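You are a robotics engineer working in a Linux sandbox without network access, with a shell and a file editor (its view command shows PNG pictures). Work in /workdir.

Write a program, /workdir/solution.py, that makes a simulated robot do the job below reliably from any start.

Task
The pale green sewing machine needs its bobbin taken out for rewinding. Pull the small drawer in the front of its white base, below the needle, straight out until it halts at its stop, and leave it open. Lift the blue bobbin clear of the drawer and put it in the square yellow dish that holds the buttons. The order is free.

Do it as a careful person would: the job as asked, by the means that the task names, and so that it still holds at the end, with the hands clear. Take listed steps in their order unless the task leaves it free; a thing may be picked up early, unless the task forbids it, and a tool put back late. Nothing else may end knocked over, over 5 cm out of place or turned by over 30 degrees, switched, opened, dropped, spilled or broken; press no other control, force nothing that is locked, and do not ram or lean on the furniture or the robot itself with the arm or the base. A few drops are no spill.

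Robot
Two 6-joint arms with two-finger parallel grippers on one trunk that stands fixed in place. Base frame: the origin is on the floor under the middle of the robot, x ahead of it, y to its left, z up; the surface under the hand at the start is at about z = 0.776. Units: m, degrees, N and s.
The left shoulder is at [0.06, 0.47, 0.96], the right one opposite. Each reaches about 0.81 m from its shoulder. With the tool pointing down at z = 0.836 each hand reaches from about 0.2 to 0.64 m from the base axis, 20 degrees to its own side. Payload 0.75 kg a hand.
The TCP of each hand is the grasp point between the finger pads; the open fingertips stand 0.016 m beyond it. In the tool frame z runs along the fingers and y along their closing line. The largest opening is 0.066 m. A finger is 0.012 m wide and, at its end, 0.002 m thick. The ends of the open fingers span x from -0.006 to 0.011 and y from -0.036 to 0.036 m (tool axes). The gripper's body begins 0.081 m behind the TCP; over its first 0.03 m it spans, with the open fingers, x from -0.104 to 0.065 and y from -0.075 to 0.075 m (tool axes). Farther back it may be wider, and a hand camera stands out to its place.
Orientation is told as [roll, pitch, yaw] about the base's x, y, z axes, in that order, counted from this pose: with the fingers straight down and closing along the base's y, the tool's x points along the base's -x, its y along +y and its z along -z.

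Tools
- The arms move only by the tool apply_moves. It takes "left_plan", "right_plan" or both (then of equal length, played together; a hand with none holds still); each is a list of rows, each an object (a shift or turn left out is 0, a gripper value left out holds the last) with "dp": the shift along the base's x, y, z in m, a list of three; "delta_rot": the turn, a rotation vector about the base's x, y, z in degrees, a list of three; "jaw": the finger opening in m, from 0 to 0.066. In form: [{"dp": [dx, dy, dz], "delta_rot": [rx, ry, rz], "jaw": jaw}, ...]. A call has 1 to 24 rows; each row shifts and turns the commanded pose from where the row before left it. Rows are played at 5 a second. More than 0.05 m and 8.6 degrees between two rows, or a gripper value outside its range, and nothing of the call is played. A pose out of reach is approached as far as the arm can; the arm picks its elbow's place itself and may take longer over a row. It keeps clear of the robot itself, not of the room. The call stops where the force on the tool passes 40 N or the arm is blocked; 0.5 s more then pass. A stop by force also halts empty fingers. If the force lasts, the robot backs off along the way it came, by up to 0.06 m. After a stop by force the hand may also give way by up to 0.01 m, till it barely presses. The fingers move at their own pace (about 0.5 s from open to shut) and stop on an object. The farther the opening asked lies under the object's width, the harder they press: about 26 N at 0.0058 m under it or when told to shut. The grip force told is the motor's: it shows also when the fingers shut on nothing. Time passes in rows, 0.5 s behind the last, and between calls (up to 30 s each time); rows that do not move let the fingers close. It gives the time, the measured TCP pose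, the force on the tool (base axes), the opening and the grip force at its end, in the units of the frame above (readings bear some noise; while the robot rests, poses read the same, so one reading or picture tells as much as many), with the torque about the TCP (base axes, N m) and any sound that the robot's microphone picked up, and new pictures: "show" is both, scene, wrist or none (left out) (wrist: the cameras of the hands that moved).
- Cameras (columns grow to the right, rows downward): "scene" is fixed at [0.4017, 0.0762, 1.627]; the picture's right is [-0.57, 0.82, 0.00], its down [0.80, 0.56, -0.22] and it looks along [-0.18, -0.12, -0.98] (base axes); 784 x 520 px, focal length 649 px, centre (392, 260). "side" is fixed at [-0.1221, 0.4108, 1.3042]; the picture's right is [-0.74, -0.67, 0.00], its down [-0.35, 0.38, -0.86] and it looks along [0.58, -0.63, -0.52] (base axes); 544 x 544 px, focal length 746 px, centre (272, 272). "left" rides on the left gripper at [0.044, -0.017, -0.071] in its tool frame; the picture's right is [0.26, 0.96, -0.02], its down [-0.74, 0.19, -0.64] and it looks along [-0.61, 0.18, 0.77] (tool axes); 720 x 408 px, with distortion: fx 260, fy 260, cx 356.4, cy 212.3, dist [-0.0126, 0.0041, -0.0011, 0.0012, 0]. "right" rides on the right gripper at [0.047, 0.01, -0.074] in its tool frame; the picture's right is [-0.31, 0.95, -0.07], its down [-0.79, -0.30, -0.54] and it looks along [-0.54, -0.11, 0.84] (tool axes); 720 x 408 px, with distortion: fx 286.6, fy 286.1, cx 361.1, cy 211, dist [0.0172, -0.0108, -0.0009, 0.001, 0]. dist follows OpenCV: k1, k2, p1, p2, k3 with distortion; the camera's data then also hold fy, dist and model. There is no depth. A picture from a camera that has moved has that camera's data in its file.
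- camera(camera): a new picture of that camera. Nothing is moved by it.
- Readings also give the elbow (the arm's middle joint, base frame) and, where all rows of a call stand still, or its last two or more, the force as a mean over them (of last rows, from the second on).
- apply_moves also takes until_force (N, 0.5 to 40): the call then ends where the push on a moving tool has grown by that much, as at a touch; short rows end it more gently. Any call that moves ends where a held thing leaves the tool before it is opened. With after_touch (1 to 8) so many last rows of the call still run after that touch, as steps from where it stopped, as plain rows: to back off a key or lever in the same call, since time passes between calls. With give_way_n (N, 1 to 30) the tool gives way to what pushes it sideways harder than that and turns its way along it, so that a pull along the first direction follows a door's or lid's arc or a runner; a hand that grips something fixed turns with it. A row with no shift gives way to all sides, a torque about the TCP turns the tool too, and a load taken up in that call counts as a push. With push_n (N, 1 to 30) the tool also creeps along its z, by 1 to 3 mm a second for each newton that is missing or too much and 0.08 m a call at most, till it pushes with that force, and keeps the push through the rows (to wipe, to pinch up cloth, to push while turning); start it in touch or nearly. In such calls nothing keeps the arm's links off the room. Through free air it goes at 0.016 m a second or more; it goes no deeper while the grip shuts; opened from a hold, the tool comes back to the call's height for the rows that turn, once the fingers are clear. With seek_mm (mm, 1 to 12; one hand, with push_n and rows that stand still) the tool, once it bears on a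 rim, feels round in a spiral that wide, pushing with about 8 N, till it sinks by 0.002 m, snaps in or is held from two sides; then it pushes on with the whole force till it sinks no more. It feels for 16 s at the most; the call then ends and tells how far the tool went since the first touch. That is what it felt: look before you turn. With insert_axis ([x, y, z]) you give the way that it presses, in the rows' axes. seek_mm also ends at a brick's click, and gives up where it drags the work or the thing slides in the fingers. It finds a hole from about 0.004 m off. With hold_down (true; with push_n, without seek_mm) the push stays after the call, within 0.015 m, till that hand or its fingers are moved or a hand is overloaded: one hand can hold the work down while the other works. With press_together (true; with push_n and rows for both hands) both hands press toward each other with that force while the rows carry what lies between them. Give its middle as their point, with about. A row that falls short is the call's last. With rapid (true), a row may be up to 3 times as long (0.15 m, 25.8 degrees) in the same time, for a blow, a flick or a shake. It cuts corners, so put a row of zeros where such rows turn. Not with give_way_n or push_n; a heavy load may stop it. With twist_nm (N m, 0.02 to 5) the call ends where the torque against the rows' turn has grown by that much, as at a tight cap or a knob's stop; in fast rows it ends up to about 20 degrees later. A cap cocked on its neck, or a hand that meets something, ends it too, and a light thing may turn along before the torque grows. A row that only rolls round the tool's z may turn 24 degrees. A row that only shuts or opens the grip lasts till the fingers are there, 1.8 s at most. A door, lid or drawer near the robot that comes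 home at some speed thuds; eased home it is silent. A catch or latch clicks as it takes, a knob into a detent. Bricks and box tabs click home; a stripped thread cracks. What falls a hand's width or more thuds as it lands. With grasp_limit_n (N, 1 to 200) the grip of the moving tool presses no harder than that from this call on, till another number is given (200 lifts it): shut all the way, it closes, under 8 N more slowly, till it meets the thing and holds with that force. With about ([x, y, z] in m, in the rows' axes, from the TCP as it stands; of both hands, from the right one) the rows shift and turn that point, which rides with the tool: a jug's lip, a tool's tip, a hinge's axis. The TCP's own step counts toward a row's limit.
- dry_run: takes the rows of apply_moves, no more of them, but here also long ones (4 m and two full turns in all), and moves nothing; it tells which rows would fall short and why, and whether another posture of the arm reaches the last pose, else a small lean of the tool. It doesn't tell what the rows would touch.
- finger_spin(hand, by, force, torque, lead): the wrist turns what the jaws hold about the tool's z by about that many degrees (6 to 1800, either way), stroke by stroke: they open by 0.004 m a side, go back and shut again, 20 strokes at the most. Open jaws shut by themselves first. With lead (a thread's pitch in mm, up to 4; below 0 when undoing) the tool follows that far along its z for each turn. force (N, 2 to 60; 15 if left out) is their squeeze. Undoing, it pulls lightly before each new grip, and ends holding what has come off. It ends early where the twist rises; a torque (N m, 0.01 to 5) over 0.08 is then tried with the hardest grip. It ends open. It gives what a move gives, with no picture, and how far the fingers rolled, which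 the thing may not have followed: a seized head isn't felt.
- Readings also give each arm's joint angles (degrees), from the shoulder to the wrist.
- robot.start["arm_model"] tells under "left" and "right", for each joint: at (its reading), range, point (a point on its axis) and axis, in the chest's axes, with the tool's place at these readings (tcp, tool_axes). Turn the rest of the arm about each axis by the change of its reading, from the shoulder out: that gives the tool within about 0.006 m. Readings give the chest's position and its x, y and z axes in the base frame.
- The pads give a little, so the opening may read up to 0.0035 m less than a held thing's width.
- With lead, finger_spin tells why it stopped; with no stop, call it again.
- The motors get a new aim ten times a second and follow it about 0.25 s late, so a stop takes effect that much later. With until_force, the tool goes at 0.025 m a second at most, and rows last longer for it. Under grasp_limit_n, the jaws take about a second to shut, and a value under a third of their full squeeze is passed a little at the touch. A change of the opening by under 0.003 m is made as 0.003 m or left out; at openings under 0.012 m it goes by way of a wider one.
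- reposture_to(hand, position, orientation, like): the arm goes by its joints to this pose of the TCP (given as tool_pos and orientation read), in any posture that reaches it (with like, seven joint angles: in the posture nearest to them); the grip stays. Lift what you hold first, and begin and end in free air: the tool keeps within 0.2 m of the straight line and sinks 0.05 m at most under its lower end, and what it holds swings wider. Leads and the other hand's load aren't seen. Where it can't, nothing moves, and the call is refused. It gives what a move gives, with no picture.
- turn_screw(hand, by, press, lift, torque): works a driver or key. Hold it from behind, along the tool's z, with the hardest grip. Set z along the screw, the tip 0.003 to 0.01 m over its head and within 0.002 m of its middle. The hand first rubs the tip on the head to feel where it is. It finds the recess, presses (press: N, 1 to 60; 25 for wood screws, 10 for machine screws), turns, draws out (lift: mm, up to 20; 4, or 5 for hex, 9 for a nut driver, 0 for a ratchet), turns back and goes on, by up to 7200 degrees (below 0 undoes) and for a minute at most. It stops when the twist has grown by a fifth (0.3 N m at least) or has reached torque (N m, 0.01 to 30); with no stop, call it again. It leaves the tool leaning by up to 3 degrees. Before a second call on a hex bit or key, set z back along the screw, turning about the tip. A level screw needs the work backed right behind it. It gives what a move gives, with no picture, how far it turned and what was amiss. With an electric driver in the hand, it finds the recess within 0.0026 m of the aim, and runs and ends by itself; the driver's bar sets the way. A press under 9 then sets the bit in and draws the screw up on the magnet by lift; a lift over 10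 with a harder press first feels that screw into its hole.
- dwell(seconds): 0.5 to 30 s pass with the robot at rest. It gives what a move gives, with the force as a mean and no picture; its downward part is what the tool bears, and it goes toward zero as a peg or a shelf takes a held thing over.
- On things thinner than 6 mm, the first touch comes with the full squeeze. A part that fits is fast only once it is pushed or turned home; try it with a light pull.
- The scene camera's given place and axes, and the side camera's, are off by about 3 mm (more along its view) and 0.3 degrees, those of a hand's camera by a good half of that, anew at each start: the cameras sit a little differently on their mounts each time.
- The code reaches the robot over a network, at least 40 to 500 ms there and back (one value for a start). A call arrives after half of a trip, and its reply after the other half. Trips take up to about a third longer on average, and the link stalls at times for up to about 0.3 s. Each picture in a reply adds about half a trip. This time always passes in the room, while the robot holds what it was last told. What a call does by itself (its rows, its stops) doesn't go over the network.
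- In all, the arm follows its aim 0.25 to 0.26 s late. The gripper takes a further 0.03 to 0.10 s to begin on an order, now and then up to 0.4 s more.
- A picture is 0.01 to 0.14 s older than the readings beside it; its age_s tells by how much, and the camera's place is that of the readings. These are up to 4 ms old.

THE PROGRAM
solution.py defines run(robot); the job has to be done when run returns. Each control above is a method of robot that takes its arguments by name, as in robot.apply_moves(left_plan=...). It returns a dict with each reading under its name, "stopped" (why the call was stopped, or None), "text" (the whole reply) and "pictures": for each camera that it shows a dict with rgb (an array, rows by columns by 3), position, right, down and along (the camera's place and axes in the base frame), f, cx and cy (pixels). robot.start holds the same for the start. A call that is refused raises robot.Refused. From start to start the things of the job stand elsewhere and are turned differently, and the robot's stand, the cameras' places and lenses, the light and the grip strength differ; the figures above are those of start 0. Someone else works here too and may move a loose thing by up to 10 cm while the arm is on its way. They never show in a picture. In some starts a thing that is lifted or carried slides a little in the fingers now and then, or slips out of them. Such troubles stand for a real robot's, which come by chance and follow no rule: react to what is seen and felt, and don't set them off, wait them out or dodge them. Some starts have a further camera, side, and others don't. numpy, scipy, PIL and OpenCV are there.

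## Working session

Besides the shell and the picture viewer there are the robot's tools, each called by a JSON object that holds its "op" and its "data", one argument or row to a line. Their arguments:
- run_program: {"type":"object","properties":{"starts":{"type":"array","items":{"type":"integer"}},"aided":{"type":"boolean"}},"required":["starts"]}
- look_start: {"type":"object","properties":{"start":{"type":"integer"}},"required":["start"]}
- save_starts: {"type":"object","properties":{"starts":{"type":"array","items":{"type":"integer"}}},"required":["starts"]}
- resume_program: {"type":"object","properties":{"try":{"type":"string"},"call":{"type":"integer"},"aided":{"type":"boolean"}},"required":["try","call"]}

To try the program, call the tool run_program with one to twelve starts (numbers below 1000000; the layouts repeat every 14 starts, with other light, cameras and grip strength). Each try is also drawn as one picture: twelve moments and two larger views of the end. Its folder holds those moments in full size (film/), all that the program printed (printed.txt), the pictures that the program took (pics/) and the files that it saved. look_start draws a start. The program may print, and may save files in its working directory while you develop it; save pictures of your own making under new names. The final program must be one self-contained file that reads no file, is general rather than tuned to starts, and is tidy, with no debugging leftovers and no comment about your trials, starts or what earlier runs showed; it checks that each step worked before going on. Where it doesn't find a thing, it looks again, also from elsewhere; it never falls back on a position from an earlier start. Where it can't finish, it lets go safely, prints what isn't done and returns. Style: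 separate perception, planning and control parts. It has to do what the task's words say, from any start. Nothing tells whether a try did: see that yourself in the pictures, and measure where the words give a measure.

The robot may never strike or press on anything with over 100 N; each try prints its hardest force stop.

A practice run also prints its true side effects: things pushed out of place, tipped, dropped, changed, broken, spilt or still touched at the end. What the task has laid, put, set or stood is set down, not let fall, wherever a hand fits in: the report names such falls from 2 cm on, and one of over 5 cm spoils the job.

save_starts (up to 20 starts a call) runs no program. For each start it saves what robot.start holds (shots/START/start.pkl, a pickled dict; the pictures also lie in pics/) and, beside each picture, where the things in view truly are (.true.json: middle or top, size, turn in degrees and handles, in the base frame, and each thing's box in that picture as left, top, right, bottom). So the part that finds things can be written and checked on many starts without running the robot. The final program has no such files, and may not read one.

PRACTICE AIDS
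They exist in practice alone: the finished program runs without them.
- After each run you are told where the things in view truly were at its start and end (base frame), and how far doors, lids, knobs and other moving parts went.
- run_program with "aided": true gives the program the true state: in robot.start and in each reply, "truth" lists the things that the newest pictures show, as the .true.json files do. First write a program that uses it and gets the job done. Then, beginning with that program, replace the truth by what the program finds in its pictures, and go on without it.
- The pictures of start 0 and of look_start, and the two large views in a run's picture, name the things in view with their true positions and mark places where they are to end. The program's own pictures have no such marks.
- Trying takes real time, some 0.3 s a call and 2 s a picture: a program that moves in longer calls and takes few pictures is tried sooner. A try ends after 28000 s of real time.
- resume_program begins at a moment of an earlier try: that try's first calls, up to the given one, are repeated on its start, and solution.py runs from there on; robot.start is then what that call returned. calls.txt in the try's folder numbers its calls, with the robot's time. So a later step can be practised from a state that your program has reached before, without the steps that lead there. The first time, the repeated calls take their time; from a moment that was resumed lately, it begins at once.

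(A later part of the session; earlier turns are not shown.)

```bash
cd /workdir && grep -v "  go \|urge\|creep" runs/028_start317/log.txt | cut -c1-190 | head -150
```

```text
  0 machine ('(465.5 78.1 773.7)', 'err', '(-0.4 -1.1 0.7 0.0 0.0 0.4)')
  0 == survey
  6 machine ('(469.3 78.7 769.2)', 'err', '(3.3 -0.6 -3.8 0.0 0.0 0.4)')
  8 dish ('(-102.2 -185.7 0.1)', '(-102.2 -185.7 3.6)', 'c0.76') TRUE (-102.2 -185.2 9.0) tilt 0
  8 dish None TRUE (-102.2 -185.2 9.0) tilt 0
  8 == open_drawer
  8 handle_grip L h-0 p30 r0 jaw 62.0 merit -1.2
  8 handle_grip L h-90 p-0 r18 jaw 17.0 merit -1.8
  8 bobbin_grip L h-172 p-20 r0 jaw 26.2 merit -2.8
  8 handle_grip R h-0 p35 r9 jaw 62.0 merit -12.2
  8 handle_grip R h-90 p-20 r24 jaw 17.0 merit -9.0
  8 bobbin_grip R h15 p30 r4 jaw 26.2 merit -8.8
 11 picture TRUE (19.9 -1.0 20.0) tilt 0
 11 logerr take_bearings Traceback (most recent call last):
  File "solution.py", line 2229, in g
    try: after(r,*a,**k)
         ~~~~~^^^^^^^^^^
TypeError: <lambda>() takes 3 positional arguments but 4 were given

 11 handle_grip L h-0 p30 r0 jaw 62.0 merit -1.2
 11 handle_grip L h-90 p-0 r18 jaw 17.0 merit -1.8
 13 picture TRUE (19.9 -1.0 20.0) tilt 0
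 13 bearings True q -1.00 ext 0.0 TRUE 0.0 jump (1.5 1.8 1.9) (0.1 -0.5 1.2)
 15 picture TRUE (19.9 -1.0 20.0) tilt 0
 15 bearings True q -1.00 ext 0.0 TRUE 0.0 jump (0.1 0.1 0.1) (0.2 -0.0 0.2)
 17   shut () -> 44.2 33.2 (-17.5 -0.6 23.3)
 26   open_by (0.012,) -> 56.3 0.1 (-73.9 -0.9 22.6)
 30 picture TRUE (-35.3 -1.3 20.0) tilt 0
 30 logerr take_bearings Traceback (most recent call last):
  File "solution.py", line 2229, in g
    try: after(r,*a,**k)
         ~~~~~^^^^^^^^^^
TypeError: <lambda>() takes 3 positional arguments but 4 were given

 30 == fetch_bobbin
 32 picture TRUE (-35.3 -1.3 20.0) tilt 0
 32 logerr take_bearings Traceback (most recent call last):
  File "solution.py", line 2229, in g
    try: after(r,*a,**k)
         ~~~~~^^^^^^^^^^
TypeError: <lambda>() takes 3 positional arguments but 4 were given

 32 bobbin (-34.3 -1.3 21.0) up c0.35 TRUE (-35.3 -1.3 20.0) tilt 0
 35 picture TRUE (-35.3 -1.3 20.0) tilt 0
 35 logerr take_bearings Traceback (most recent call last):
  File "solution.py", line 2229, in g
    try: after(r,*a,**k)
         ~~~~~^^^^^^^^^^
TypeError: <lambda>() takes 3 positional arguments but 4 were given

 35 bobbin None TRUE (-35.3 -1.3 20.0) tilt 0
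 41 picture TRUE (-35.3 -1.3 20.0) tilt 0
 41 logerr take_bearings Traceback (most recent call last):
  File "solution.py", line 2229, in g
    try: after(r,*a,**k)
         ~~~~~^^^^^^^^^^
TypeError: <lambda>() takes 3 positional arguments but 4 were given

 41 bobbin None TRUE (-35.3 -1.3 20.0) tilt 0
 49 picture TRUE (-35.3 -1.3 20.0) tilt 0
 49 bearings True q -1.00 ext 54.9 TRUE 55.0 jump (-0.5 0.1 -1.0) (0.5 0.2 0.1)
 49 dish None TRUE (-102.2 -185.2 9.0) tilt 0
 49 bobbin None TRUE (-35.3 -1.3 20.0) tilt 0
 53 picture TRUE (-35.3 -1.3 20.0) tilt 0
 53 bearings False q -1.00 ext 54.9 TRUE 55.0 jump (0.0 0.0 0.0) (0.0 0.0 0.0)
 53 dish None TRUE (-102.2 -185.2 9.0) tilt 0
 53 bobbin (-29.2 7.3 21.0) up c0.58 TRUE (-35.3 -1.3 20.0) tilt 0
 53 bobbin_grip L h-172 p-20 r-4 jaw 26.2 merit -10.0
 53 bobbin_grip R h8 p30 r8 jaw 26.2 merit -16.8
 53 bobbin_grip L h-172 p-20 r-4 jaw 26.2 merit -10.0
 58 picture TRUE (-35.3 -1.3 20.0) tilt 0
 58 bearings True q -1.00 ext 54.8 TRUE 55.0 jump (0.5 -0.5 0.5) (0.3 -0.1 0.4)
 58 bobbin None TRUE (-35.3 -1.3 20.0) tilt 0
 63 picture TRUE (-35.3 -1.3 20.0) tilt 0
 63 bearings True q -1.00 ext 54.8 TRUE 55.0 jump (-0.0 0.3 -0.0) (0.1 -0.0 0.1)
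 63 bobbin None TRUE (-35.3 -1.3 20.0) tilt 0
 65 picture TRUE (-35.3 -1.3 20.0) tilt 0
 65 bearings True q -1.00 ext 54.8 TRUE 55.0 jump (0.2 0.2 0.2) (-0.0 -0.1 0.1)
 65 bobbin None TRUE (-35.3 -1.3 20.0) tilt 0
 71   descended (-29.2 7.3 24.5) miss (3.9 -3.1 9.0)
 72   shut (7,) -> 0.0 3.0 (-28.5 0.4 32.8)
 72 >> Setback: the fingers missed the bobbin
 74   open_by (0.007,) -> 5.9 0.0 (-28.4 0.5 33.8)
 76 == fetch_bobbin
 78 picture TRUE (-35.9 3.8 20.0) tilt 0
 78 logerr take_bearings Traceback (most recent call last):
  File "solution.py", line 2229, in g
    try: after(r,*a,**k)
         ~~~~~^^^^^^^^^^
TypeError: <lambda>() takes 3 positional arguments but 4 were given

 78 bobbin (-34.7 3.5 21.0) up c0.49 TRUE (-35.9 3.8 20.0) tilt 0
 81 picture TRUE (-35.9 3.8 20.0) tilt 0
 81 logerr take_bearings Traceback (most recent call last):
  File "solution.py", line 2229, in g
    try: after(r,*a,**k)
         ~~~~~^^^^^^^^^^
TypeError: <lambda>() takes 3 positional arguments but 4 were given

 81 bobbin (-35.3 3.5 21.0) up c0.51 TRUE (-35.9 3.8 20.0) tilt 0
 81 bobbin_grip L h-0 p20 r0 jaw 26.2 merit -8.3
 81 bobbin_grip R h7 p25 r12 jaw 26.2 merit -27.6
 81 bobbin_grip L h-0 p20 r0 jaw 26.2 merit -8.3
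 85 picture TRUE (-35.9 3.8 20.0) tilt 0
 85 bearings True q -1.00 ext 54.1 TRUE 54.5 jump (-2.4 -0.3 -0.1) (-0.1 0.6 -0.2)
 85 bobbin (-35.8 3.2 21.0) up c0.66 TRUE (-35.9 3.8 20.0) tilt 0
 89 picture TRUE (-35.9 3.8 20.0) tilt 0
 89 bearings True q -1.00 ext 54.2 TRUE 54.5 jump (0.2 0.5 0.2) (-0.1 0.0 0.0)
 89 bobbin None TRUE (-35.9 3.8 20.0) tilt 0
 91 picture TRUE (-35.9 3.8 20.0) tilt 0
 91 bearings True q -1.00 ext 54.4 TRUE 54.5 jump (0.0 0.1 0.5) (-0.1 0.0 0.1)
 91 bobbin None TRUE (-35.9 3.8 20.0) tilt 0
 98   descended (-33.9 3.2 21.3) miss (1.8 -0.0 0.7)
 99   shut (7,) -> 19.4 5.3 (-32.1 4.6 22.3)
 99 bite 7.4
100   shut () -> 18.5 33.2 (-31.9 4.5 22.3)
102 == deliver_bobbin
106 picture TRUE (-102.5 -188.2 47.0) tilt 9
106 dish ('(-102.1 -182.3 0.6)', '(-102.1 -182.3 4.1)', 'c0.45') TRUE (-102.2 -185.2 9.0) tilt 0
115   open_by (0.007,) -> 25.5 0.0 (-98.2 -186.2 13.8)
116 == fetch_bobbin
120 picture TRUE (-100.1 -184.4 9.0) tilt 0
120 bearings False q -1.00 ext 54.4 TRUE 53.4 jump (0.0 0.0 0.0) (0.0 0.0 0.0)
120 dish ('(-96.4 -183.1 1.0)', '(-117.5 -177.1 4.5)', 'c0.74') TRUE (-102.2 -185.2 9.0) tilt 0
120 bobbin (-94.4 -183.3 9.3) up c0.77 TRUE (-100.1 -184.4 9.0) tilt 0
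120 == finish
123 picture TRUE (-100.1 -184.4 9.0) tilt 0
123 logerr take_bearings Traceback (most recent call last):
  File "solution.py", line 2229, in g
    try: after(r,*a,**k)
         ~~~~~^^^^^^^^^^
TypeError: <lambda>() takes 3 positional arguments but 4 were given

123 >> Setback: the drawer has slid back from its stop
125   open_by (0.007,) -> 65.6 0.1 (-49.2 16.0 85.9)
127 == open_drawer
127 handle_grip L h-0 p25 r0 jaw 62.0 merit -0.5
127 handle_grip L h-90 p-0 r18 jaw 17.0 merit -1.8
127 bobbin_grip L h172 p-20 r0 jaw 26.2 merit -2.4
127 handle_grip R h-0 p30 r6 jaw 62.0 merit -4.9
127 handle_grip R h-90 p-10 r18 jaw 17.0 merit -4.3
127 bobbin_grip R h15 p30 r4 jaw 26.2 merit -8.8
127 handle_grip L h-0 p25 r0 jaw 62.0 merit -0.5
127 handle_grip L h-90 p-0 r18 jaw 17.0 merit -1.8
131 picture TRUE (-100.1 -184.4 9.0) tilt 0
131 bearings True q -1.00 ext 53.4 TRUE 53.4 jump (3.2 6.3 -0.3) (1.6 0.4 0.7)
135 picture TRUE (-100.1 -184.4 9.0) tilt 0
135 bearings True q -1.00 ext 53.3 TRUE 53.4 jump (0.4 0.2 -0.1) (-0.1 -0.2 -0.0)
140   shut () -> 44.0 33.1 (-72.0 -0.8 22.9)
145   open_by (0.012,) -> 56.1 0.1 (-74.5 -0.5 22.7)
```

```bash
cd /workdir && grep -v "  go \|urge\|creep\|picture" runs/028_start321/log.txt | cut -c1-190 | head -90
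```

```text
  0 machine ('(476.1 -22.9 777.5)', 'err', '(-5.3 5.8 -1.5 0.0 0.0 0.3)')
  0 == survey
  6 machine ('(476.1 -23.0 777.1)', 'err', '(-5.3 5.8 -1.9 0.0 0.0 0.3)')
  8 dish ('(-98.0 -169.0 0.3)', '(-98.0 -169.0 3.8)', 'c0.99') TRUE (-96.1 -169.9 10.0) tilt 0
  8 dish ('(-87.4 -166.8 -0.2)', '(-87.4 -166.8 3.3)', 'c1.00') TRUE (-96.1 -169.9 10.0) tilt 0
  8 == open_drawer
  8 handle_grip L h-0 p30 r-6 jaw 62.0 merit -4.4
  8 handle_grip L h90 p-10 r-18 jaw 17.0 merit -4.4
  8 bobbin_grip L h-8 p30 r-4 jaw 28.2 merit -13.9
  8 handle_grip R h-0 p30 r0 jaw 62.0 merit -0.5
  8 handle_grip R h-90 p-0 r18 jaw 17.0 merit -1.8
  8 bobbin_grip R h-0 p30 r0 jaw 30.2 merit -2.2
 11 logerr take_bearings Traceback (most recent call last):
  File "solution.py", line 2229, in g
    try: after(r,*a,**k)
         ~~~~~^^^^^^^^^^
TypeError: <lambda>() takes 3 positional arguments but 4 were given

 11 handle_grip R h-0 p30 r0 jaw 62.0 merit -0.5
 11 handle_grip R h-90 p-0 r18 jaw 17.0 merit -1.8
 13 bearings True q -1.00 ext 0.2 TRUE 0.0 jump (-4.2 3.6 1.2) (-0.5 -2.1 -0.9)
 15 bearings True q -1.00 ext 1.0 TRUE 0.0 jump (3.2 -0.6 -0.7) (0.2 0.6 0.2)
 17   shut () -> 44.5 30.2 (-16.7 -0.0 22.8)
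 26   open_by (0.012,) -> 56.4 0.1 (-72.0 -1.1 22.4)
 30 logerr take_bearings Traceback (most recent call last):
  File "solution.py", line 2229, in g
    try: after(r,*a,**k)
         ~~~~~^^^^^^^^^^
TypeError: <lambda>() takes 3 positional arguments but 4 were given

 30 == fetch_bobbin
 32 logerr take_bearings Traceback (most recent call last):
  File "solution.py", line 2229, in g
    try: after(r,*a,**k)
         ~~~~~^^^^^^^^^^
TypeError: <lambda>() takes 3 positional arguments but 4 were given

 32 bobbin (-14.7 10.4 21.0) up c0.84 TRUE (-15.4 10.4 21.0) tilt 0
 32 bobbin_grip L h-15 p35 r0 jaw 28.2 merit -26.4
 32 bobbin_grip R h-172 p-15 r-8 jaw 26.2 merit -14.5
 32 bobbin_grip R h-172 p-15 r-8 jaw 26.2 merit -14.5
 39 bearings True q -1.00 ext 55.3 TRUE 55.0 jump (-0.1 -0.2 0.1) (0.4 -0.0 0.2)
 39 bobbin (-13.7 10.1 21.0) up c0.87 TRUE (-15.4 10.4 21.0) tilt 0
 43 bearings True q -1.00 ext 55.3 TRUE 55.0 jump (0.3 0.1 0.1) (0.1 0.0 -0.1)
 43 bobbin (-14.0 10.1 21.0) up c0.70 TRUE (-15.4 10.4 21.0) tilt 0
 48 bearings True q -1.00 ext 55.2 TRUE 55.0 jump (-0.1 -0.1 -0.5) (-0.0 -0.0 -0.0)
 48 bobbin (-13.9 10.0 21.0) up c0.62 TRUE (-15.4 10.4 21.0) tilt 0
 57   descended (-13.9 10.0 28.4) miss (-0.2 -0.2 0.5)
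 58   shut (7,) -> 19.2 4.9 (-13.4 11.1 29.0)
 58 bite 2.3
 62   open_by (0.007,) -> 26.3 0.0 (-22.2 1.2 33.4)
 63 == fetch_bobbin
 66 logerr take_bearings Traceback (most recent call last):
  File "solution.py", line 2229, in g
    try: after(r,*a,**k)
         ~~~~~^^^^^^^^^^
TypeError: <lambda>() takes 3 positional arguments but 4 were given

 66 bobbin (-20.5 4.6 21.0) up c0.72 TRUE (-21.0 5.0 21.0) tilt 0
 66 bobbin_grip L h-22 p30 r0 jaw 26.2 merit -16.0
 66 bobbin_grip R h-172 p-20 r0 jaw 26.2 merit -2.0
 66 bobbin_grip R h-172 p-20 r0 jaw 26.2 merit -2.0
 68 bearings True q -1.00 ext 54.5 TRUE 54.3 jump (0.0 -1.0 0.2) (-0.2 -0.2 0.1)
 68 bobbin (-20.2 5.2 21.0) up c0.99 TRUE (-21.0 5.0 21.0) tilt 0
 70 bearings True q -1.00 ext 54.5 TRUE 54.3 jump (0.2 0.3 -0.2) (0.0 0.0 -0.1)
 70 bobbin (-19.9 5.0 21.0) up c0.92 TRUE (-21.0 5.0 21.0) tilt 0
 72 bearings True q -1.00 ext 54.3 TRUE 54.3 jump (0.0 -0.2 0.0) (-0.1 -0.1 0.0)
 72 bobbin (-19.6 5.0 21.0) up c0.80 TRUE (-21.0 5.0 21.0) tilt 0
 76   descended (-19.6 5.0 22.6) miss (1.1 -0.1 -0.2)
 77   shut (7,) -> 19.0 6.3 (-17.9 5.1 22.7)
 77 bite 9.2
 78   shut () -> 18.7 27.6 (-16.6 5.2 22.7)
 80 == deliver_bobbin
 83 dish ('(-95.4 -170.6 3.9)', '(-95.4 -170.6 7.4)', 'c0.55') TRUE (-96.1 -169.9 10.0) tilt 0
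 93   open_by (0.007,) -> 25.5 0.1 (-87.8 -169.7 12.4)
 94 == fetch_bobbin
 96 bearings False q -1.00 ext 54.3 TRUE 52.0 jump (0.0 0.0 0.0) (0.0 0.0 0.0)
 96 dish ('(-94.8 -170.4 4.9)', '(-111.3 -180.0 8.4)', 'c0.79') TRUE (-94.1 -169.2 10.0) tilt 0
 96 bobbin (-88.7 -169.1 9.3) up c0.90 TRUE (-88.0 -168.8 10.0) tilt 0
 96 == finish
 98 logerr take_bearings Traceback (most recent call last):
  File "solution.py", line 2229, in g
    try: after(r,*a,**k)
         ~~~~~^^^^^^^^^^
TypeError: <lambda>() takes 3 positional arguments but 4 were given

 98 >> Setback: the drawer has slid back from its stop
100   open_by (0.007,) -> 65.5 0.0 (-26.0 -20.4 75.2)
102 == open_drawer
102 handle_grip L h-0 p30 r0 jaw 62.0 merit -1.8
```

```bash
cd /workdir/dev && cat rv.py && python rv.py 1 028:317,32 028:317,35 028:317,53 028:317,63 && cat src/40_bobbin.py
```

```text
"""rv.py RUNDIR [n...] : montage of the run's pictures with overlays"""
import pickle,sys,cv2,glob
sys.path.insert(0,'/workdir/dev')
from mont import mont
from sol import *
from ov3 import dots,wire,crop
def load(d):
    if not d.startswith('runs'): d=glob.glob('/workdir/runs/%s_start%s'%tuple(d.split(':')))[0]
    R=pickle.load(open(d+'/rec.pkl','rb')); out=[]
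    for l in R['views']:
        p=R['rec'][l['n']-1][2]['pictures'][l['hand']]; v=View(p,l['frame']); v.free=np.unpackbits(l['free'],axis=1)[:,:v.free.shape[1]].astype(np.float32); v.l=l; v.pic=p; out.append(v)
    return R,out
if __name__=='__main__':
    ims=[];lab=[]
    for a in sys.argv[2:]:
        d,*ns=a.split(','); R,V=load(d)
        for v in V:
            l=v.l
            if ns and str(l['n']) not in ns: continue
            im=(255*(v.rgb[...,::-1]/255)**.85).astype(np.uint8).copy()
            cv2.drawContours(im,cv2.findContours(np.uint8(v.free<.5),cv2.RETR_LIST,cv2.CHAIN_APPROX_SIMPLE)[0],-1,(255,0,255),1)
            if l['hand'][0] in 'lr': dots(im,v.project(machine_outline(v.eye,l['e']).points),(0,0,255),.8)
            ims.append(cv2.resize(im,None,fx=408/im.shape[0],fy=408/im.shape[0],interpolation=cv2.INTER_AREA)); lab.append('%s %d'%(d,l['n']))
    sc=float(sys.argv[1]); mont(ims,int(2.5/sc),'/workdir/dev/a.png',sc,lab)


# --------------------------------------------------------------------------------------
# Perception: the scene as a whole, and the bobbin in it
# --------------------------------------------------------------------------------------

@dataclass
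class Scene:
    """What is known of the workplace; frame is the machine's in the robot's base frame."""
    frame: np.ndarray
    extension: float = 0.0
    dish: Dish = None

    def in_tray(self, points):
        low, high = drawn(TRAY, self.extension)[:, :2]
        return ((points[..., :2] > low) & (points[..., :2] < np.minimum(high, [0, 1]))).all(-1)

    def in_dish(self, points):
        return self.dish.holds(points) if self.dish else np.zeros(points.shape[:-1], bool)

    def floor(self, points):
        """The height of what a thing at these places rests on."""
        return np.select([self.in_tray(points), self.in_dish(points)],
                         [TRAY_INSIDE[0, 2], DISH_FLOOR], 0.0)

    def drawer(self):
        """The boxes that make up the drawer's front and walls."""
        return [drawn(box, self.extension) for box in [PLATE] + walls(TRAY, TRAY_INSIDE)]

    def screens(self):
        """The boxes that block a view."""
        return MACHINE + self.drawer()

    def wall_distance(self, points):
        """How far the points are from the drawer's walls."""
        return np.min([box_distance(points, box) for box in self.drawer()], 0)

    def relief(self, points):
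        """The height of whatever stands at these places."""
        solids = [(points, box) for box in [BASE, drawn(HANDLE, self.extension)] + self.drawer()]
        if self.dish:
            local = apply(inverse(self.dish.frame), points)
            solids += [(local, box) for box in self.dish.walls()]
        tops = [box[1, 2] * (box_distance(at[..., :2], box[:, :2]) < 0) for at, box in solids]
        return np.max([self.floor(points)] + tops, 0)


@dataclass
class Bobbin:
    middle: np.ndarray
    axis: np.ndarray
    certainty: float = 0.0

    @property
    def upright(self):
        return self.axis[2] > 0.5


def masked_mean(values, mask):
    """Means over the last axis, which fade where the mask leaves less than half of it."""
    return (values * mask).mean(-1) / np.maximum(mask.mean(-1), 0.5)


def filled_mean(values, mask, filling):
    """Means over the last axis, with the filling in place of what the mask leaves out."""
    return np.where(mask, values, filling).mean(-1)


class Placings:
    """Places and axes that the bobbin might have, to be compared with a view."""

    FACE = UP * BOBBIN_HEIGHT / 2
    ARC = circle(20)[[-3, -2, -1, 0, 1, 2, 3]] * 8.8 * MM

    def __init__(self, view, scene, middles, axes):
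        self.view, self.scene, self.middles = view, scene, middles
        sight = unit(view.eye - middles)
        self.facing = (sight * axes).sum(1)
        axes = axes * np.where(self.facing < 0, -1, 1)[:, None]
        sideways = unit(np.cross(axes, sight))
        self.frames = np.stack([np.cross(sideways, axes), sideways, axes], 1)

    def colours(self, points):
        colours, shown = self.view.colours(points)
        return colours, shown & ~hidden(self.view.eye, points, self.scene.screens())

    def read(self, *local):
        """The colours at points whose x and z face the camera, and which of them are shown."""
        return self.colours(self.middles[:, None] + np.vstack(local) @ self.frames)

    def blue(self, *local, least=0.1):
        """How blue the view is at those points, from 0 to 1, and which of them are shown."""
        colours, shown = self.read(*local)
        return ramp(blueness(colours), least, least + 0.25), shown

    def thread(self):
        return masked_mean(*self.blue(*(self.ARC + self.FACE * share for share in (-0.6, 0, 0.5))))

    def clutter(self):
        """For placings on the bare table, the share of their surroundings that isn't wood."""
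        behind = self.view.on_level(self.view.project(self.middles), 0)
        ring = behind[:, None] + circle(16) * 19 * MM
        colours, shown = self.colours(ring)
        shown &= ~hidden(self.view.eye, ring, [drawn(TRAY, self.scene.extension)])
        bare = ~self.scene.in_tray(self.middles) & ~self.scene.in_dish(self.middles)
        return bare * masked_mean(ramp(warmth(colours), 0.35, 0.2), shown)

    def lying_likeness(self):
        """Looks for a band of blue thread of just the bobbin's size."""
        beyond = [self.ARC[2:5] + self.FACE * end for end in (-1.05, 1.05)]
        ends = filled_mean(*self.blue(*beyond), 0.7)
        sides = filled_mean(*self.blue(grid([0], mm(-12, 12), mm(-3, 0, 3))), 0.3)
        return self.thread() - 1.5 * ends - sides - 1.8 * self.clutter() - 0.25

    def standing_likeness(self, needs_thread):
        """Looks for a bored grey flange, and for the thread if that must show or is asked for."""
        bore, bore_shown = self.read(circle(6) * 1.6 * MM + self.FACE)
        collar, collar_shown = self.read(circle(16) * 4.2 * MM + self.FACE)
        flange, flange_shown = self.read(circle(12) * 7.8 * MM + self.FACE)
        depth = np.where(collar_shown, lightness(collar) - lightness(bore).mean(1)[:, None], 2)
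        depth = depth.min(1) * bore_shown.all(1) * (collar_shown.mean(1) > 0.6)
        grey = masked_mean(ramp(np.abs(warmth(flange)), 0.5, 0.3), flange_shown)
        bored = grey * (0.15 + 0.85 * np.tanh(np.maximum(depth, 0) / 0.3))
        thread_pixels = (np.sqrt(1 - self.facing ** 2 + 1e-9) * BOBBIN_HEIGHT * self.view.focal[0]
                         / np.linalg.norm(self.view.eye - self.middles, axis=1))
        thread = self.thread()
        unwound = np.maximum(0.6 * ramp(thread_pixels, 4, 12) * ramp(thread, 0.45, 0.05),
                             needs_thread * ramp(thread, 0.22, 0.05))
        around = [circle(12) * 13 * MM + self.FACE * 1.5, circle(4)[1::2] * 13 * MM,
                  self.ARC * 1.35 - self.FACE * 1.7]
        stray = filled_mean(*self.blue(*around, least=0.25), 0.0)
        return bored * (1 - unwound) - 1.5 * stray


def centred_on_bore(view, bobbin):
    """The standing bobbin, moved to the middle of the dark spot on its flange."""
    offsets = grid(*[np.arange(-4.5, 4.6, 0.5) * MM] * 2, [BOBBIN_HEIGHT / 2])
    radius = np.linalg.norm(offsets[:, :2], axis=1)
    offsets, collar = offsets[radius < 4.6 * MM], radius[radius < 4.6 * MM] > 3.8 * MM
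    middle = bobbin.middle
    for _ in range(3):
        light = lightness(view.colours(middle + offsets)[0])
        weight = np.maximum(0.6 * np.median(light[collar]) + 0.4 * light.min() - light, 1e-9)
        middle = middle + np.average(offsets, 0, weight) * [1, 1, 0]
    return Bobbin(middle, UP, bobbin.certainty)


def find_bobbin_near(view, scene, place, radius, needs_thread=False, leeway=2 * MM):
    """The likeliest bobbin, standing or lying, within the radius of a place, or None."""
    def best(centre, offsets, axes):
        middles = np.repeat(centre * [1, 1, 0] + grid(offsets, offsets, [0]), len(axes), 0)
        axes = np.tile(axes, (len(offsets) ** 2, 1))
        upright = axes[0, 2] > 0
        middles[:, 2] = scene.floor(middles) + (BOBBIN_HEIGHT / 2 if upright else BOBBIN_RADIUS)
        placings = Placings(view, scene, middles, axes)
        likeness = (placings.standing_likeness(needs_thread) if upright
                    else placings.lying_likeness())
        cramped = (BOBBIN_RADIUS if upright else BOBBIN_HEIGHT / 2) - scene.wall_distance(middles)
        likeness -= ramp(cramped, leeway, leeway + 3 * MM)
        top = likeness.argmax()
        as_good = ((likeness > likeness[top] - 0.03) & (axes @ axes[top] > 0.8)
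                   & (np.linalg.norm(middles - middles[top], axis=1) < 4 * MM))
        return Bobbin(middles[as_good].mean(0), unit(axes[as_good].mean(0)), likeness[top])

    fine = np.arange(-2, 2.1, 0.5) * MM
    standing = best(place, np.arange(-radius, radius, 1.2 * MM), UP[None])
    standing = centred_on_bore(view, best(standing.middle, fine, UP[None]))
    lying = best(place, np.arange(-radius, radius, 2.5 * MM), circle(16)[:8])
    lying = best(lying.middle, fine, [turn(UP * a * DEG) @ lying.axis for a in range(-18, 19, 4)])
    found = surest([standing, lying])
    return found if found.certainty > 0.35 else None


def patches(view, mask, smallest):
    """The places in the work area where the mask has a whole patch of up to the bobbin's size."""
    unshown = np.pad(view.free[1:-1, 1:-1], 1) < 0.99
    _, _, stats, centres = cv2.connectedComponentsWithStats(np.uint8(mask | unshown))
    places = view.on_level(centres[1:], BOBBIN_HEIGHT / 2)
    sizes = np.sqrt(stats[1:, cv2.CC_STAT_AREA]) * np.linalg.norm(view.eye - places, axis=1)
    return [place for place, size in zip(places, sizes / view.focal[0])
            if smallest < size < 26 * MM and box_distance(place[:2], WORK_AREA) < 0]


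def suspect_bobbins(view, scene):
    """What may be the bobbin among the blue and grey patches, the nearest to the drawer first."""
    found = [find_bobbin_near(view, scene, place, 14 * MM, needs_thread=True)
             for place in patches(view, blueness(view.rgb) > 0.3, 3 * MM)]
    found += [find_bobbin_near(view, scene, place, 14 * MM)
              for place in patches(view, warmth(view.rgb) < 0.3, 10 * MM)]
    return sorted(filter(None, found), key=lambda bobbin: np.linalg.norm(bobbin.middle))
```

View /workdir/dev/a.png

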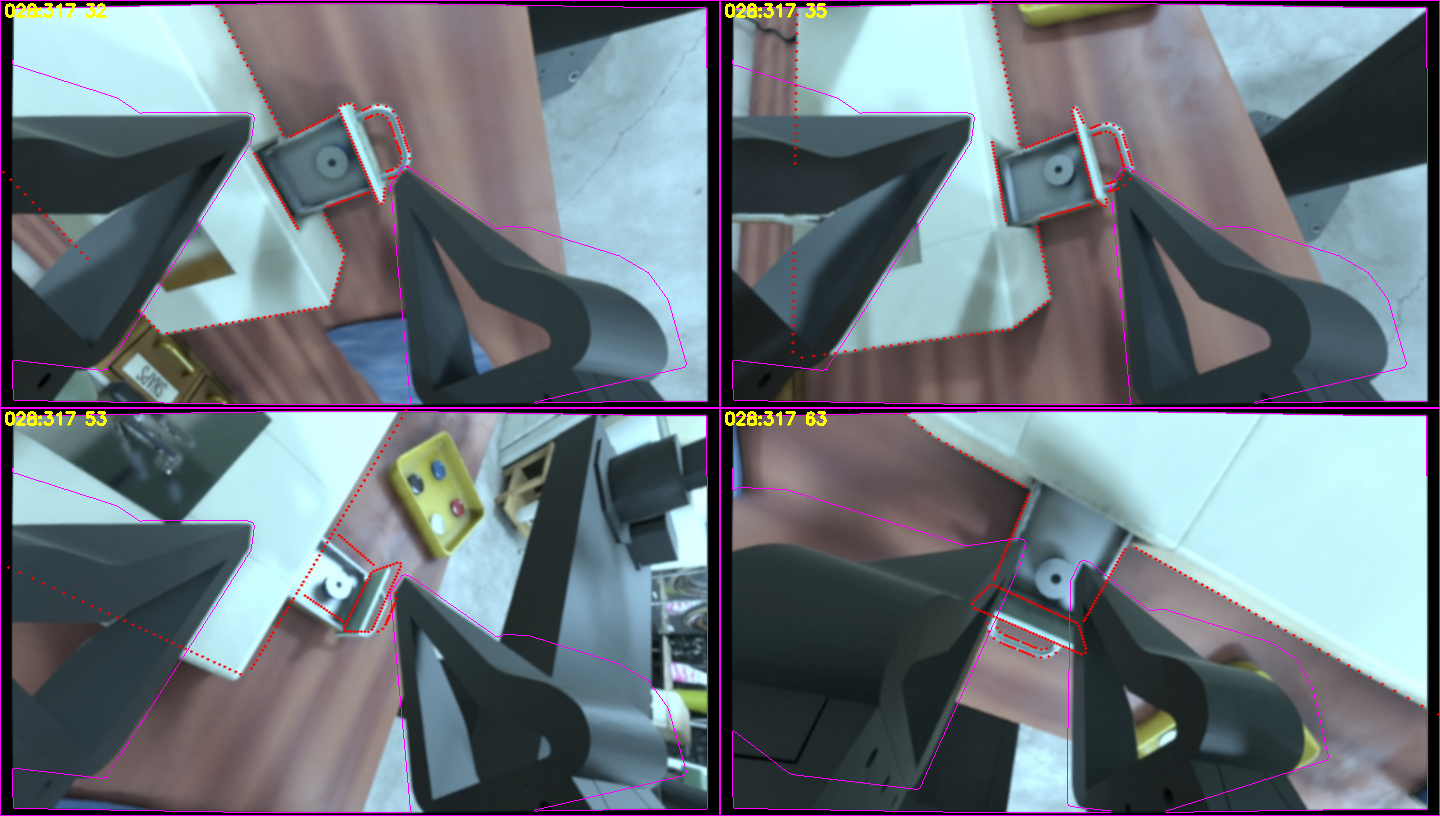

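```bash
cd /workdir/dev && ls -t | head -60 | tr '\n' ' '; echo; ls /workdir/runs/*/rec.pkl | sed 's/.*runs\///;s/\/rec.pkl//' | tr '\n' ' '; ls /workdir/shots | tr '\n' ' '; df -h /workdir | tail -1
```

```text
a.png sol.py tmp.py t_over2.py t_over.py over.pkl mk_over.py t_shut.py shut.pkl mk_shut.py z2.py src_bak8 t_thr.py thr.pkl mk_thr.py force.npy t_force.py probe.py rec0.py final_candidate1.py t_sv.py loc.py src_bak6 t_grey.py b.png t_sus.py corner.py hook_drop.py lay.py hook_mix.py hook_lie.py t_tray.py t_loc.py rec.py t_blue.py ds.py blue.pkl mk_blue.py src set.pkl sum.sh t_dish2.py t_bob3.py exp.py lag.pkl lagfit.py lag.py lg.sh t_plan.py t_bob2.py t_dish.py tmp2.py mk_set.py rv.py t_bob.py t_dcol.py t_reg.py ba2.py ov3.py ov2.py 
009_start2 010_start0 010_start1 010_start10 010_start11 010_start12 010_start3 010_start4 010_start5 010_start6 010_start7 010_start8 010_start9 011_start0 011_start11 011_start13 011_start3 011_start4 011_start5 011_start7 011_start8 013_start0 013_start10 013_start13 013_start3 013_start5 013_start7 014_start15 014_start16 014_start18 014_start20 014_start22 014_start23 014_start25 014_start26 015_start101 015_start103 015_start105 015_start107 015_start109 015_start111 016_start101 016_start105 016_start109 016_start7 017_start12 017_start2 017_start9 018_start101 018_start27 018_start32 018_start37 019_start10 019_start12 019_start8 019_start9 020_start12 020_start8 020_start9 021_start12 021_start8 021_start9 022_start200 022_start201 022_start202 022_start203 022_start204 022_start205 022_start206 023_start207 023_start208 023_start209 023_start210 023_start211 023_start212 023_start213 025_start312 025_start313 025_start314 027_start312 027_start313 027_start315 027_start316 027_start317 027_start318 028_start315 028_start317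 028_start319 028_start320 028_start321 0 1 10 11 12 13 14 15 16 17 18 19 2 20 21 22 23 24 25 26 27 28 29 3 30 31 32 33 34 35 36 37 38 39 4 40 41 42 43 44 45 46 47 48 49 5 50 51 52 53 54 55 56 57 58 59 6 7 8 9 /dev/vda        252G  7.7G   74G  10% /
```

```bash
cd /workdir/dev && cat src/20_machine.py src/30_dish.py
```

```text
# --------------------------------------------------------------------------------------
# Perception: the machine and its drawer
# --------------------------------------------------------------------------------------

def line_edge(eye, a, b, outward, channel, part, rounding=0.0, pitch=0.014):
    """A straight edge sampled about evenly as seen from the eye; a rounded one by its axis."""
    along = unit(b - a)
    dense = np.linspace(a, b, 400)
    seen_length = np.cumsum(np.linalg.norm(np.diff(unit(dense - eye), axis=0), axis=1))
    count = max(int(seen_length[-1] / pitch), 1)
    points = dense[np.searchsorted(seen_length, (np.arange(count) + 0.5) / count * seen_length[-1])]
    across = unit(np.cross(along, a - eye))
    across = across * np.sign(across @ outward)
    return Edge(points + rounding * across, along, across, channel, part)


def box_silhouette(eye, box, rounding, channel, part, pitch):
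    core = box + np.array([[rounding], [-rounding]])
    edges = []
    for axis, i, j in ((0, 1, 2), (1, 2, 0), (2, 0, 1)):
        for end_i, end_j in itertools.product((0, 1), repeat=2):
            a, outward = core[0].copy(), np.zeros(3)
            a[i], a[j] = core[end_i, i], core[end_j, j]
            outward[i], outward[j] = 2 * end_i - 1, 2 * end_j - 1
            facing = (eye - a) * outward > rounding
            if facing[i] != facing[j]:
                b = a.copy()
                b[axis] = core[1, axis]
                edges.append(line_edge(eye, a, b, outward, channel, part, rounding, pitch))
    return edges


def handle_silhouette(eye, box):
    """Both sides of the bent wire that fills the box."""
    radius = (box[1, 2] - box[0, 2]) / 2
    corner = np.array([box[0, 0] + radius, box[1, 1] - radius, box[:, 2].mean()])
    bend = corner + HANDLE_BEND * (circle(16)[4:9] + [1, -1, 0])
    half = np.vstack([np.linspace([box[1, 0], *corner[1:]], bend[0], 8)[2:-1], bend,
                      np.linspace(bend[-1], corner * [1, 0, 1], 7)[1:-1]])
    wire = np.vstack([half, half[::-1] * [1, -1, 1]])
    along = unit(np.gradient(wire, axis=0))
    across = unit(np.cross(along, wire - eye))
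    return [Edge(wire + side * radius * across, along, side * across, paleness, "handle")
            for side in (-1, 1)]


def unhidden(eye, edges, boxes, margin, against_table=False):
    """The edges without the points behind a box, and if asked also those in front of one."""
    boxes = [box + np.array([[-margin], [margin]]) for box in boxes]
    depth = 3.0 if against_table else 1.0
    return [edge.only(~hidden(eye, eye + depth * (edge.points - eye), boxes)) for edge in edges]


def machine_outline(eye, extension, pitch=0.014):
    """The edges of the base and of the drawer that can be seen from the eye."""
    plate, handle, tray = (drawn(box, extension) for box in (PLATE, HANDLE, TRAY))
    margin = 0.012 * np.linalg.norm(eye)
    edges = unhidden(eye, box_silhouette(eye, BASE, BASE_ROUNDING, paleness, "base", pitch * 1.5),
                     [COLUMN, BEAM, HEAD, *FITTINGS, plate, handle, tray], margin)
    edges += unhidden(eye, box_silhouette(eye, plate, PLATE_ROUNDING, greenness, "plate", pitch),
                      [handle, BASE + [[2 * margin], [0]], HEAD], margin)
    if -eye[0] > 0.3 * eye[2]:
        lintel = line_edge(eye, MOUTH[1] * [1, -0.9, 1], MOUTH[1] * [1, 0.9, 1], -UP, lightness,
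                           "base", pitch=pitch)
        edges += unhidden(eye, [lintel], [plate], 0.8 * margin)
    if np.linalg.norm(eye) < 0.3:
        rims = [line_edge(eye, np.array([tray[0, 0], y, tray[1, 2]]),
                          np.array([tray[1, 0], y, tray[1, 2]]), np.array([0, y, 0]), greyness,
                          "tray", pitch=pitch) for y in tray[:, 1]]
        edges += unhidden(eye, rims + handle_silhouette(eye, handle), [BASE, plate], margin,
                          against_table=True)
    return Outline(edges)


class MachineSearch:
    """Scores placings of the pale machine on the wooden table in one view."""

    def __init__(self, view):
        def filled(box, *counts):
            return grid(*(np.linspace(low + 12 * MM, high - 12 * MM, count)
                          for low, high, count in zip(*box, counts)))
        self.view = view
        self.white = grid(mm(10, 28), np.arange(-320, 81, 26) * MM, mm(55))
        self.green = np.vstack([filled(COLUMN, 2, 2, 4), filled(BEAM, 2, 7, 2)])
        self.rest = np.vstack([filled(BASE, 3, 7, 2), grid(mm(-25), mm(-15, -5, 5, 15), mm(24))])
        self.table = np.vstack([grid(mm(-18, -50), np.arange(-350, 111, 20) * MM, [0]),
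                                grid(np.arange(0, 191, 20) * MM, mm(-354, 104, 130), [0]),
                                grid(mm(215), np.arange(-350, 111, 40) * MM, [0])])
        warm = warmth(view.rgb)
        coloured = np.maximum(ramp(warm, 0.3, 0.42), ramp(warm, -0.25, -0.4))
        pale = (1 - coloured) * ramp(view.rgb.mean(-1), 70, 120)
        green = np.clip(log_ratio(view.rgb, 1, 0), -0.2, 0.2)
        maps = np.float32(np.dstack([pale, coloured, pale * green]))
        self.maps = cv2.GaussianBlur(maps, (0, 0), 2)

    def score(self, frames):
        def read(points):
            placed = points @ frames[:, :3, :3].transpose(0, 2, 1) + frames[:, None, :3, 3]
            return self.view.lookup(self.maps, self.view.project(placed)).sum(1).T
        eye = apply(inverse(frames[len(frames) // 2]), self.view.eye)
        white, green = read(self.white), read(self.green)
        body = white + green + read(self.rest)
        table = read(self.table[~hidden(eye, self.table, MACHINE)])
        tint = green[2] / (green[0] + 1) - white[2] / (white[0] + 1)
        return (body[0] - 3 * body[1] + table[1] - 2 * table[0]
                + 2 * ramp(tint, 0, 0.08) * np.minimum(white[0], green[0]))


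def locate_machine(views):
    """The machine's frame from views whose poses are in the base frame, or None."""
    searches = [MachineSearch(view) for view in views]

    def frame_of(x):
        return pose(x[:3], turn(UP * x[3]))

    def best_near(centre, offsets):
        candidates = centre + offsets
        frames = np.tile(np.eye(4), (len(candidates), 1, 1))
        frames[:, :3, 3] = candidates[:, :3]
        frames[:, :3, :3] = Rotation.from_rotvec(candidates[:, 3:] * UP).as_matrix()
        score = sum(search.score(frames) for search in searches)
        return score.max(), candidates[score.argmax()]

    def fit_edges(view, guess):
        outline = machine_outline(apply(inverse(frame_of(guess)), view.eye), 0.0, pitch=0.005)
        step, on_edge, shown = outline.fit(
            view, lambda x: view.project(apply(frame_of(guess + x), outline.points)), np.zeros(4),
            np.r_[mm(20, 20, 6), 4 * DEG], (24, 18, 13, 9, 6, 4, 3, 3),
            inverse(frame_of(guess)) @ view.frame)
        return guess + step, on_edge.sum() * (on_edge.sum() > 0.65 * shown.sum())

    steps = mm(-50, -25, 0, 25, 50)
    coarse = grid(steps, steps, [0], np.arange(-32, 33, 8) * DEG)
    fine = grid(np.arange(-18, 19, 6) * MM, np.arange(-30, 31, 6) * MM, [0],
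                np.arange(-6, 7, 2) * DEG)
    cells = grid(np.arange(0.3, 0.7, 0.125), np.arange(-0.625, 0.88, 0.125), [TABLE_HEIGHT], [0])
    rough = sorted((best_near(cell, coarse) for cell in cells), key=lambda r: -r[0])[:4]
    score, guess = max((best_near(x, fine) for _, x in rough), key=lambda r: r[0])
    fits, counts = zip(*(fit_edges(view, guess) for view in views))
    if score < 100 * np.sqrt(len(views)) or max(counts) < 35:
        return None
    return frame_of(np.average(fits, 0, np.square(counts)))


def register(view, extensions, spread):
    """Fits a hand camera's pose and the drawer's extension to the machine in the view.

    spread holds how far the camera's place, its turn and the nearest of the extensions may
    be off. Corrects the view's pose and gives the extension, or None if the drawer isn't seen.
    """
    spreads = np.repeat(spread, (3, 3, 1))
    expected = view.frame
    radius = 2.2 * view.focal[0] * np.hypot(spread[1], spread[0] / np.linalg.norm(view.eye))
    shifts = grid(*[np.arange(-(radius // 4), radius // 4 + 1) * 4] * 2)

    def rough_steps(extension):
        outline = machine_outline(expected[:3, 3], extension)
        pixels, normals = view.project(outline.points, expected), outline.normals(view, expected)
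        score = np.where(outline.part == "plate", 2, 1) @ outline.support(
            view, pixels[:, None] + shifts, normals, 4)
        for _ in range(3):
            shift = shifts[score.argmax()]
            score[np.linalg.norm(shifts - shift, axis=1) < 14] = 0
            yield np.r_[0, 0, 0, expected[:3, :3] @ [shift[1], -shift[0], 0] / view.focal[0], 0]

    def fit(extension, step):
        for reaches in ((16, 11, 7, 5), (4, 2.5, 2.5)):
            camera = nudged(expected, step)
            outline = machine_outline(camera[:3, 3], extension + step[6])
            sliding = outline.part != "base"
            points = outline.points - np.outer(sliding, OUTWARD * step[6])
            step, on_edge, shown = outline.fit(
                view, lambda x: view.project(points + np.outer(sliding, OUTWARD * x[6]),
                                             nudged(expected, x)),
                step, spreads / 2, reaches, camera)
        share = min(on_edge.sum() / max(shown.sum(), 60),
                    on_edge[sliding].sum() / max(shown[sliding].sum(), 40))
        return share * on_edge.sum(), share, step, extension + step[6]

    _, share, step, extension = max((fit(e, step) for e in extensions for step in rough_steps(e)),
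                                    key=lambda result: result[0])
    if share < 0.55:
        return None
    view.frame = nudged(expected, step)
    return extension


# --------------------------------------------------------------------------------------
# Perception: the dish
# --------------------------------------------------------------------------------------

@dataclass
class Dish:
    frame: np.ndarray
    side: float
    certainty: float = 0.0
    free_spot: np.ndarray = None

    @property
    def middle(self):
        return self.frame[:3, 3]

    def walls(self):
        """Its four walls as boxes in its own frame."""
        outside = np.array([[-self.side / 2] * 2 + [0], [self.side / 2] * 2 + [DISH_HEIGHT]])
        return walls(outside, outside + [[DISH_WALL], [-DISH_WALL]])

    def holds(self, points):
        return np.abs(apply(inverse(self.frame), points)[..., :2]).max(-1) < self.side / 2


def spot_dish(view):
    """The placing of the dish on the table that best explains the yellow in the view."""
    cell = 4 * MM
    xs, ys = (np.arange(low, high, cell) for low, high in WORK_AREA.T)
    places = grid(xs, ys, [0]).reshape(len(xs), len(ys), 3)

    def from_above(points):
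        colours, shown = view.colours(points)
        shown[shown] = ~hidden(view.eye, points[shown], MACHINE + [DRAWER_SPACE])
        yellow = np.maximum(yellowness(colours), 0) * ramp(warmth(colours), 0.3, 0.5)
        return np.float32(np.dstack([yellow, shown]))

    def at(offset, image):
        shift = np.array([[1, 0, -offset[1] / cell], [0, 1, -offset[0] / cell]])
        return cv2.warpAffine(image, shift, image.shape[1::-1])

    def evidence(image, outward):
        """For a wall at each place: its support, whether it shows, its yellow and the square."""
        inner, outer = at(outward * -6 * MM, image), at(outward * 6 * MM, image)
        yellow, shown = inner[..., :1], inner[..., 1:] + outer[..., 1:] > 1.9
        edge = ramp(yellow - outer[..., :1], 0.04, 0.16) * ramp(yellow, 0.08, 0.18)
        return np.dstack([edge - 0.35, shown, yellow, yellow ** 2]) * shown

    def best_placing(yaw, side, evidences):
        support, shown, yellow, square = np.moveaxis(sum(
            at(side * (outward / 2 + share * np.cross(UP, outward)), image)
            for outward, image in evidences for share in np.linspace(-0.4, 0.4, 8)) / 8, -1, 0)
        uneven = np.sqrt(np.maximum(square * shown / (yellow ** 2 + 1e-6) - 1, 0))
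        score = support * ramp(uneven, 0.7, 0.15)
        return Dish(pose(places.reshape(-1, 3)[score.argmax()], turn(UP * yaw)), side, score.max())

    foot, rim = from_above(places), from_above(places + UP * DISH_HEIGHT)
    spots = []
    for yaw in np.arange(0, 90, 9) * DEG:
        evidences = [(outward, np.where((view.eye - places) @ outward[:, None] > 0,
                                        evidence(foot, outward), evidence(rim, outward)))
                     for outward in circle(4) @ turn(UP * yaw).T]
        spots += [best_placing(yaw, DISH_SIDE * scale, evidences) for scale in (0.92, 1, 1.08)]
    return surest(spots)


def fit_dish(view, dish, known):
    """Fits the dish's place, turn and size to its outline, or gives None if that doesn't fit."""
    edges = []
    shares = np.linspace(-0.42, 0.42, 25)
    for outward in circle(4) @ dish.frame[:3, :3].T:
        along = np.cross(UP, outward)
        foot = dish.middle + dish.side * (outward / 2 + np.outer(shares, along))
        height = 0 if outward @ (view.eye - foot[0]) > 0 else DISH_HEIGHT
        edges.append(Edge(foot + UP * height, along, outward, yellowness))
    outline = Outline(edges)
    side, doubt = (known.side, 0.012) if known else (DISH_SIDE, 0.04)
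    local = apply(inverse(dish.frame), outline.points) * [side / dish.side, side / dish.side, 1]
    zoom = max(0.8 * MM * view.focal[0] / np.linalg.norm(view.eye - dish.middle), 1)

    def frame_of(x):
        return nudged(dish.frame, np.r_[x[:3], UP * x[3]])

    x, on_edge, shown = outline.fit(
        view, lambda x: view.project(apply(frame_of(x), local * (1 + x[4]))),
        np.r_[0, 0, 0, 0, dish.side / side - 1], np.r_[mm(8, 8, 1), 6 * DEG, doubt / 4],
        zoom * np.array([14, 10, 7, 5, 4]), tolerance=2.5 * zoom)
    shown &= ~hidden(view.eye, outline.points, MACHINE + [DRAWER_SPACE])
    each_way = (on_edge & shown).reshape(2, 2, -1).sum((0, 2))
    if each_way.sum() < max(0.7 * shown.sum(), 25):
        return None
    if each_way.min() < 4 and each_way.sum() < 36:
        # Parts of two opposite walls confirm a known place, but don't tell a new one.
        return Dish(dish.frame, dish.side, on_edge.mean()) if dish is known else None
    return Dish(frame_of(x), side * (1 + x[4]), on_edge.mean())


def find_dish(view, known=None):
    """The yellow dish with things in it, with a free place on its floor, or None.

    An earlier finding, if known, tells its size and where it may still be.
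    """
    rough = spot_dish(view)
    dish = surest(fit_dish(view, guess, known) for guess in (known, rough) if guess)
    if dish is None or rough.certainty < 0.55:
        return None
    steps = np.arange(-38, 39) * MM
    local = grid(steps, steps, [DISH_FLOOR]).reshape(len(steps), -1, 3)
    colours, shown = view.colours(apply(dish.frame, local + UP * BUTTON_HEIGHT / 2))
    if shown.mean() < 0.3:
        return None
    yellow = yellowness(colours)
    taken = shown & (yellow < 0.4 * np.percentile(yellow[shown], 70))
    if not 0.02 < taken[shown].mean() < 0.6:
        return None
    room = np.minimum(cv2.distanceTransform(np.uint8(~taken), cv2.DIST_L2, 5) * MM, 18 * MM)
    off_middle = np.linalg.norm(local[..., :2], axis=-1)
    merit = np.where(off_middle < 30 * MM, room - 0.4 * off_middle, -1)
    dish.free_spot = apply(dish.frame, local.reshape(-1, 3)[merit.argmax()])
    return dish
```

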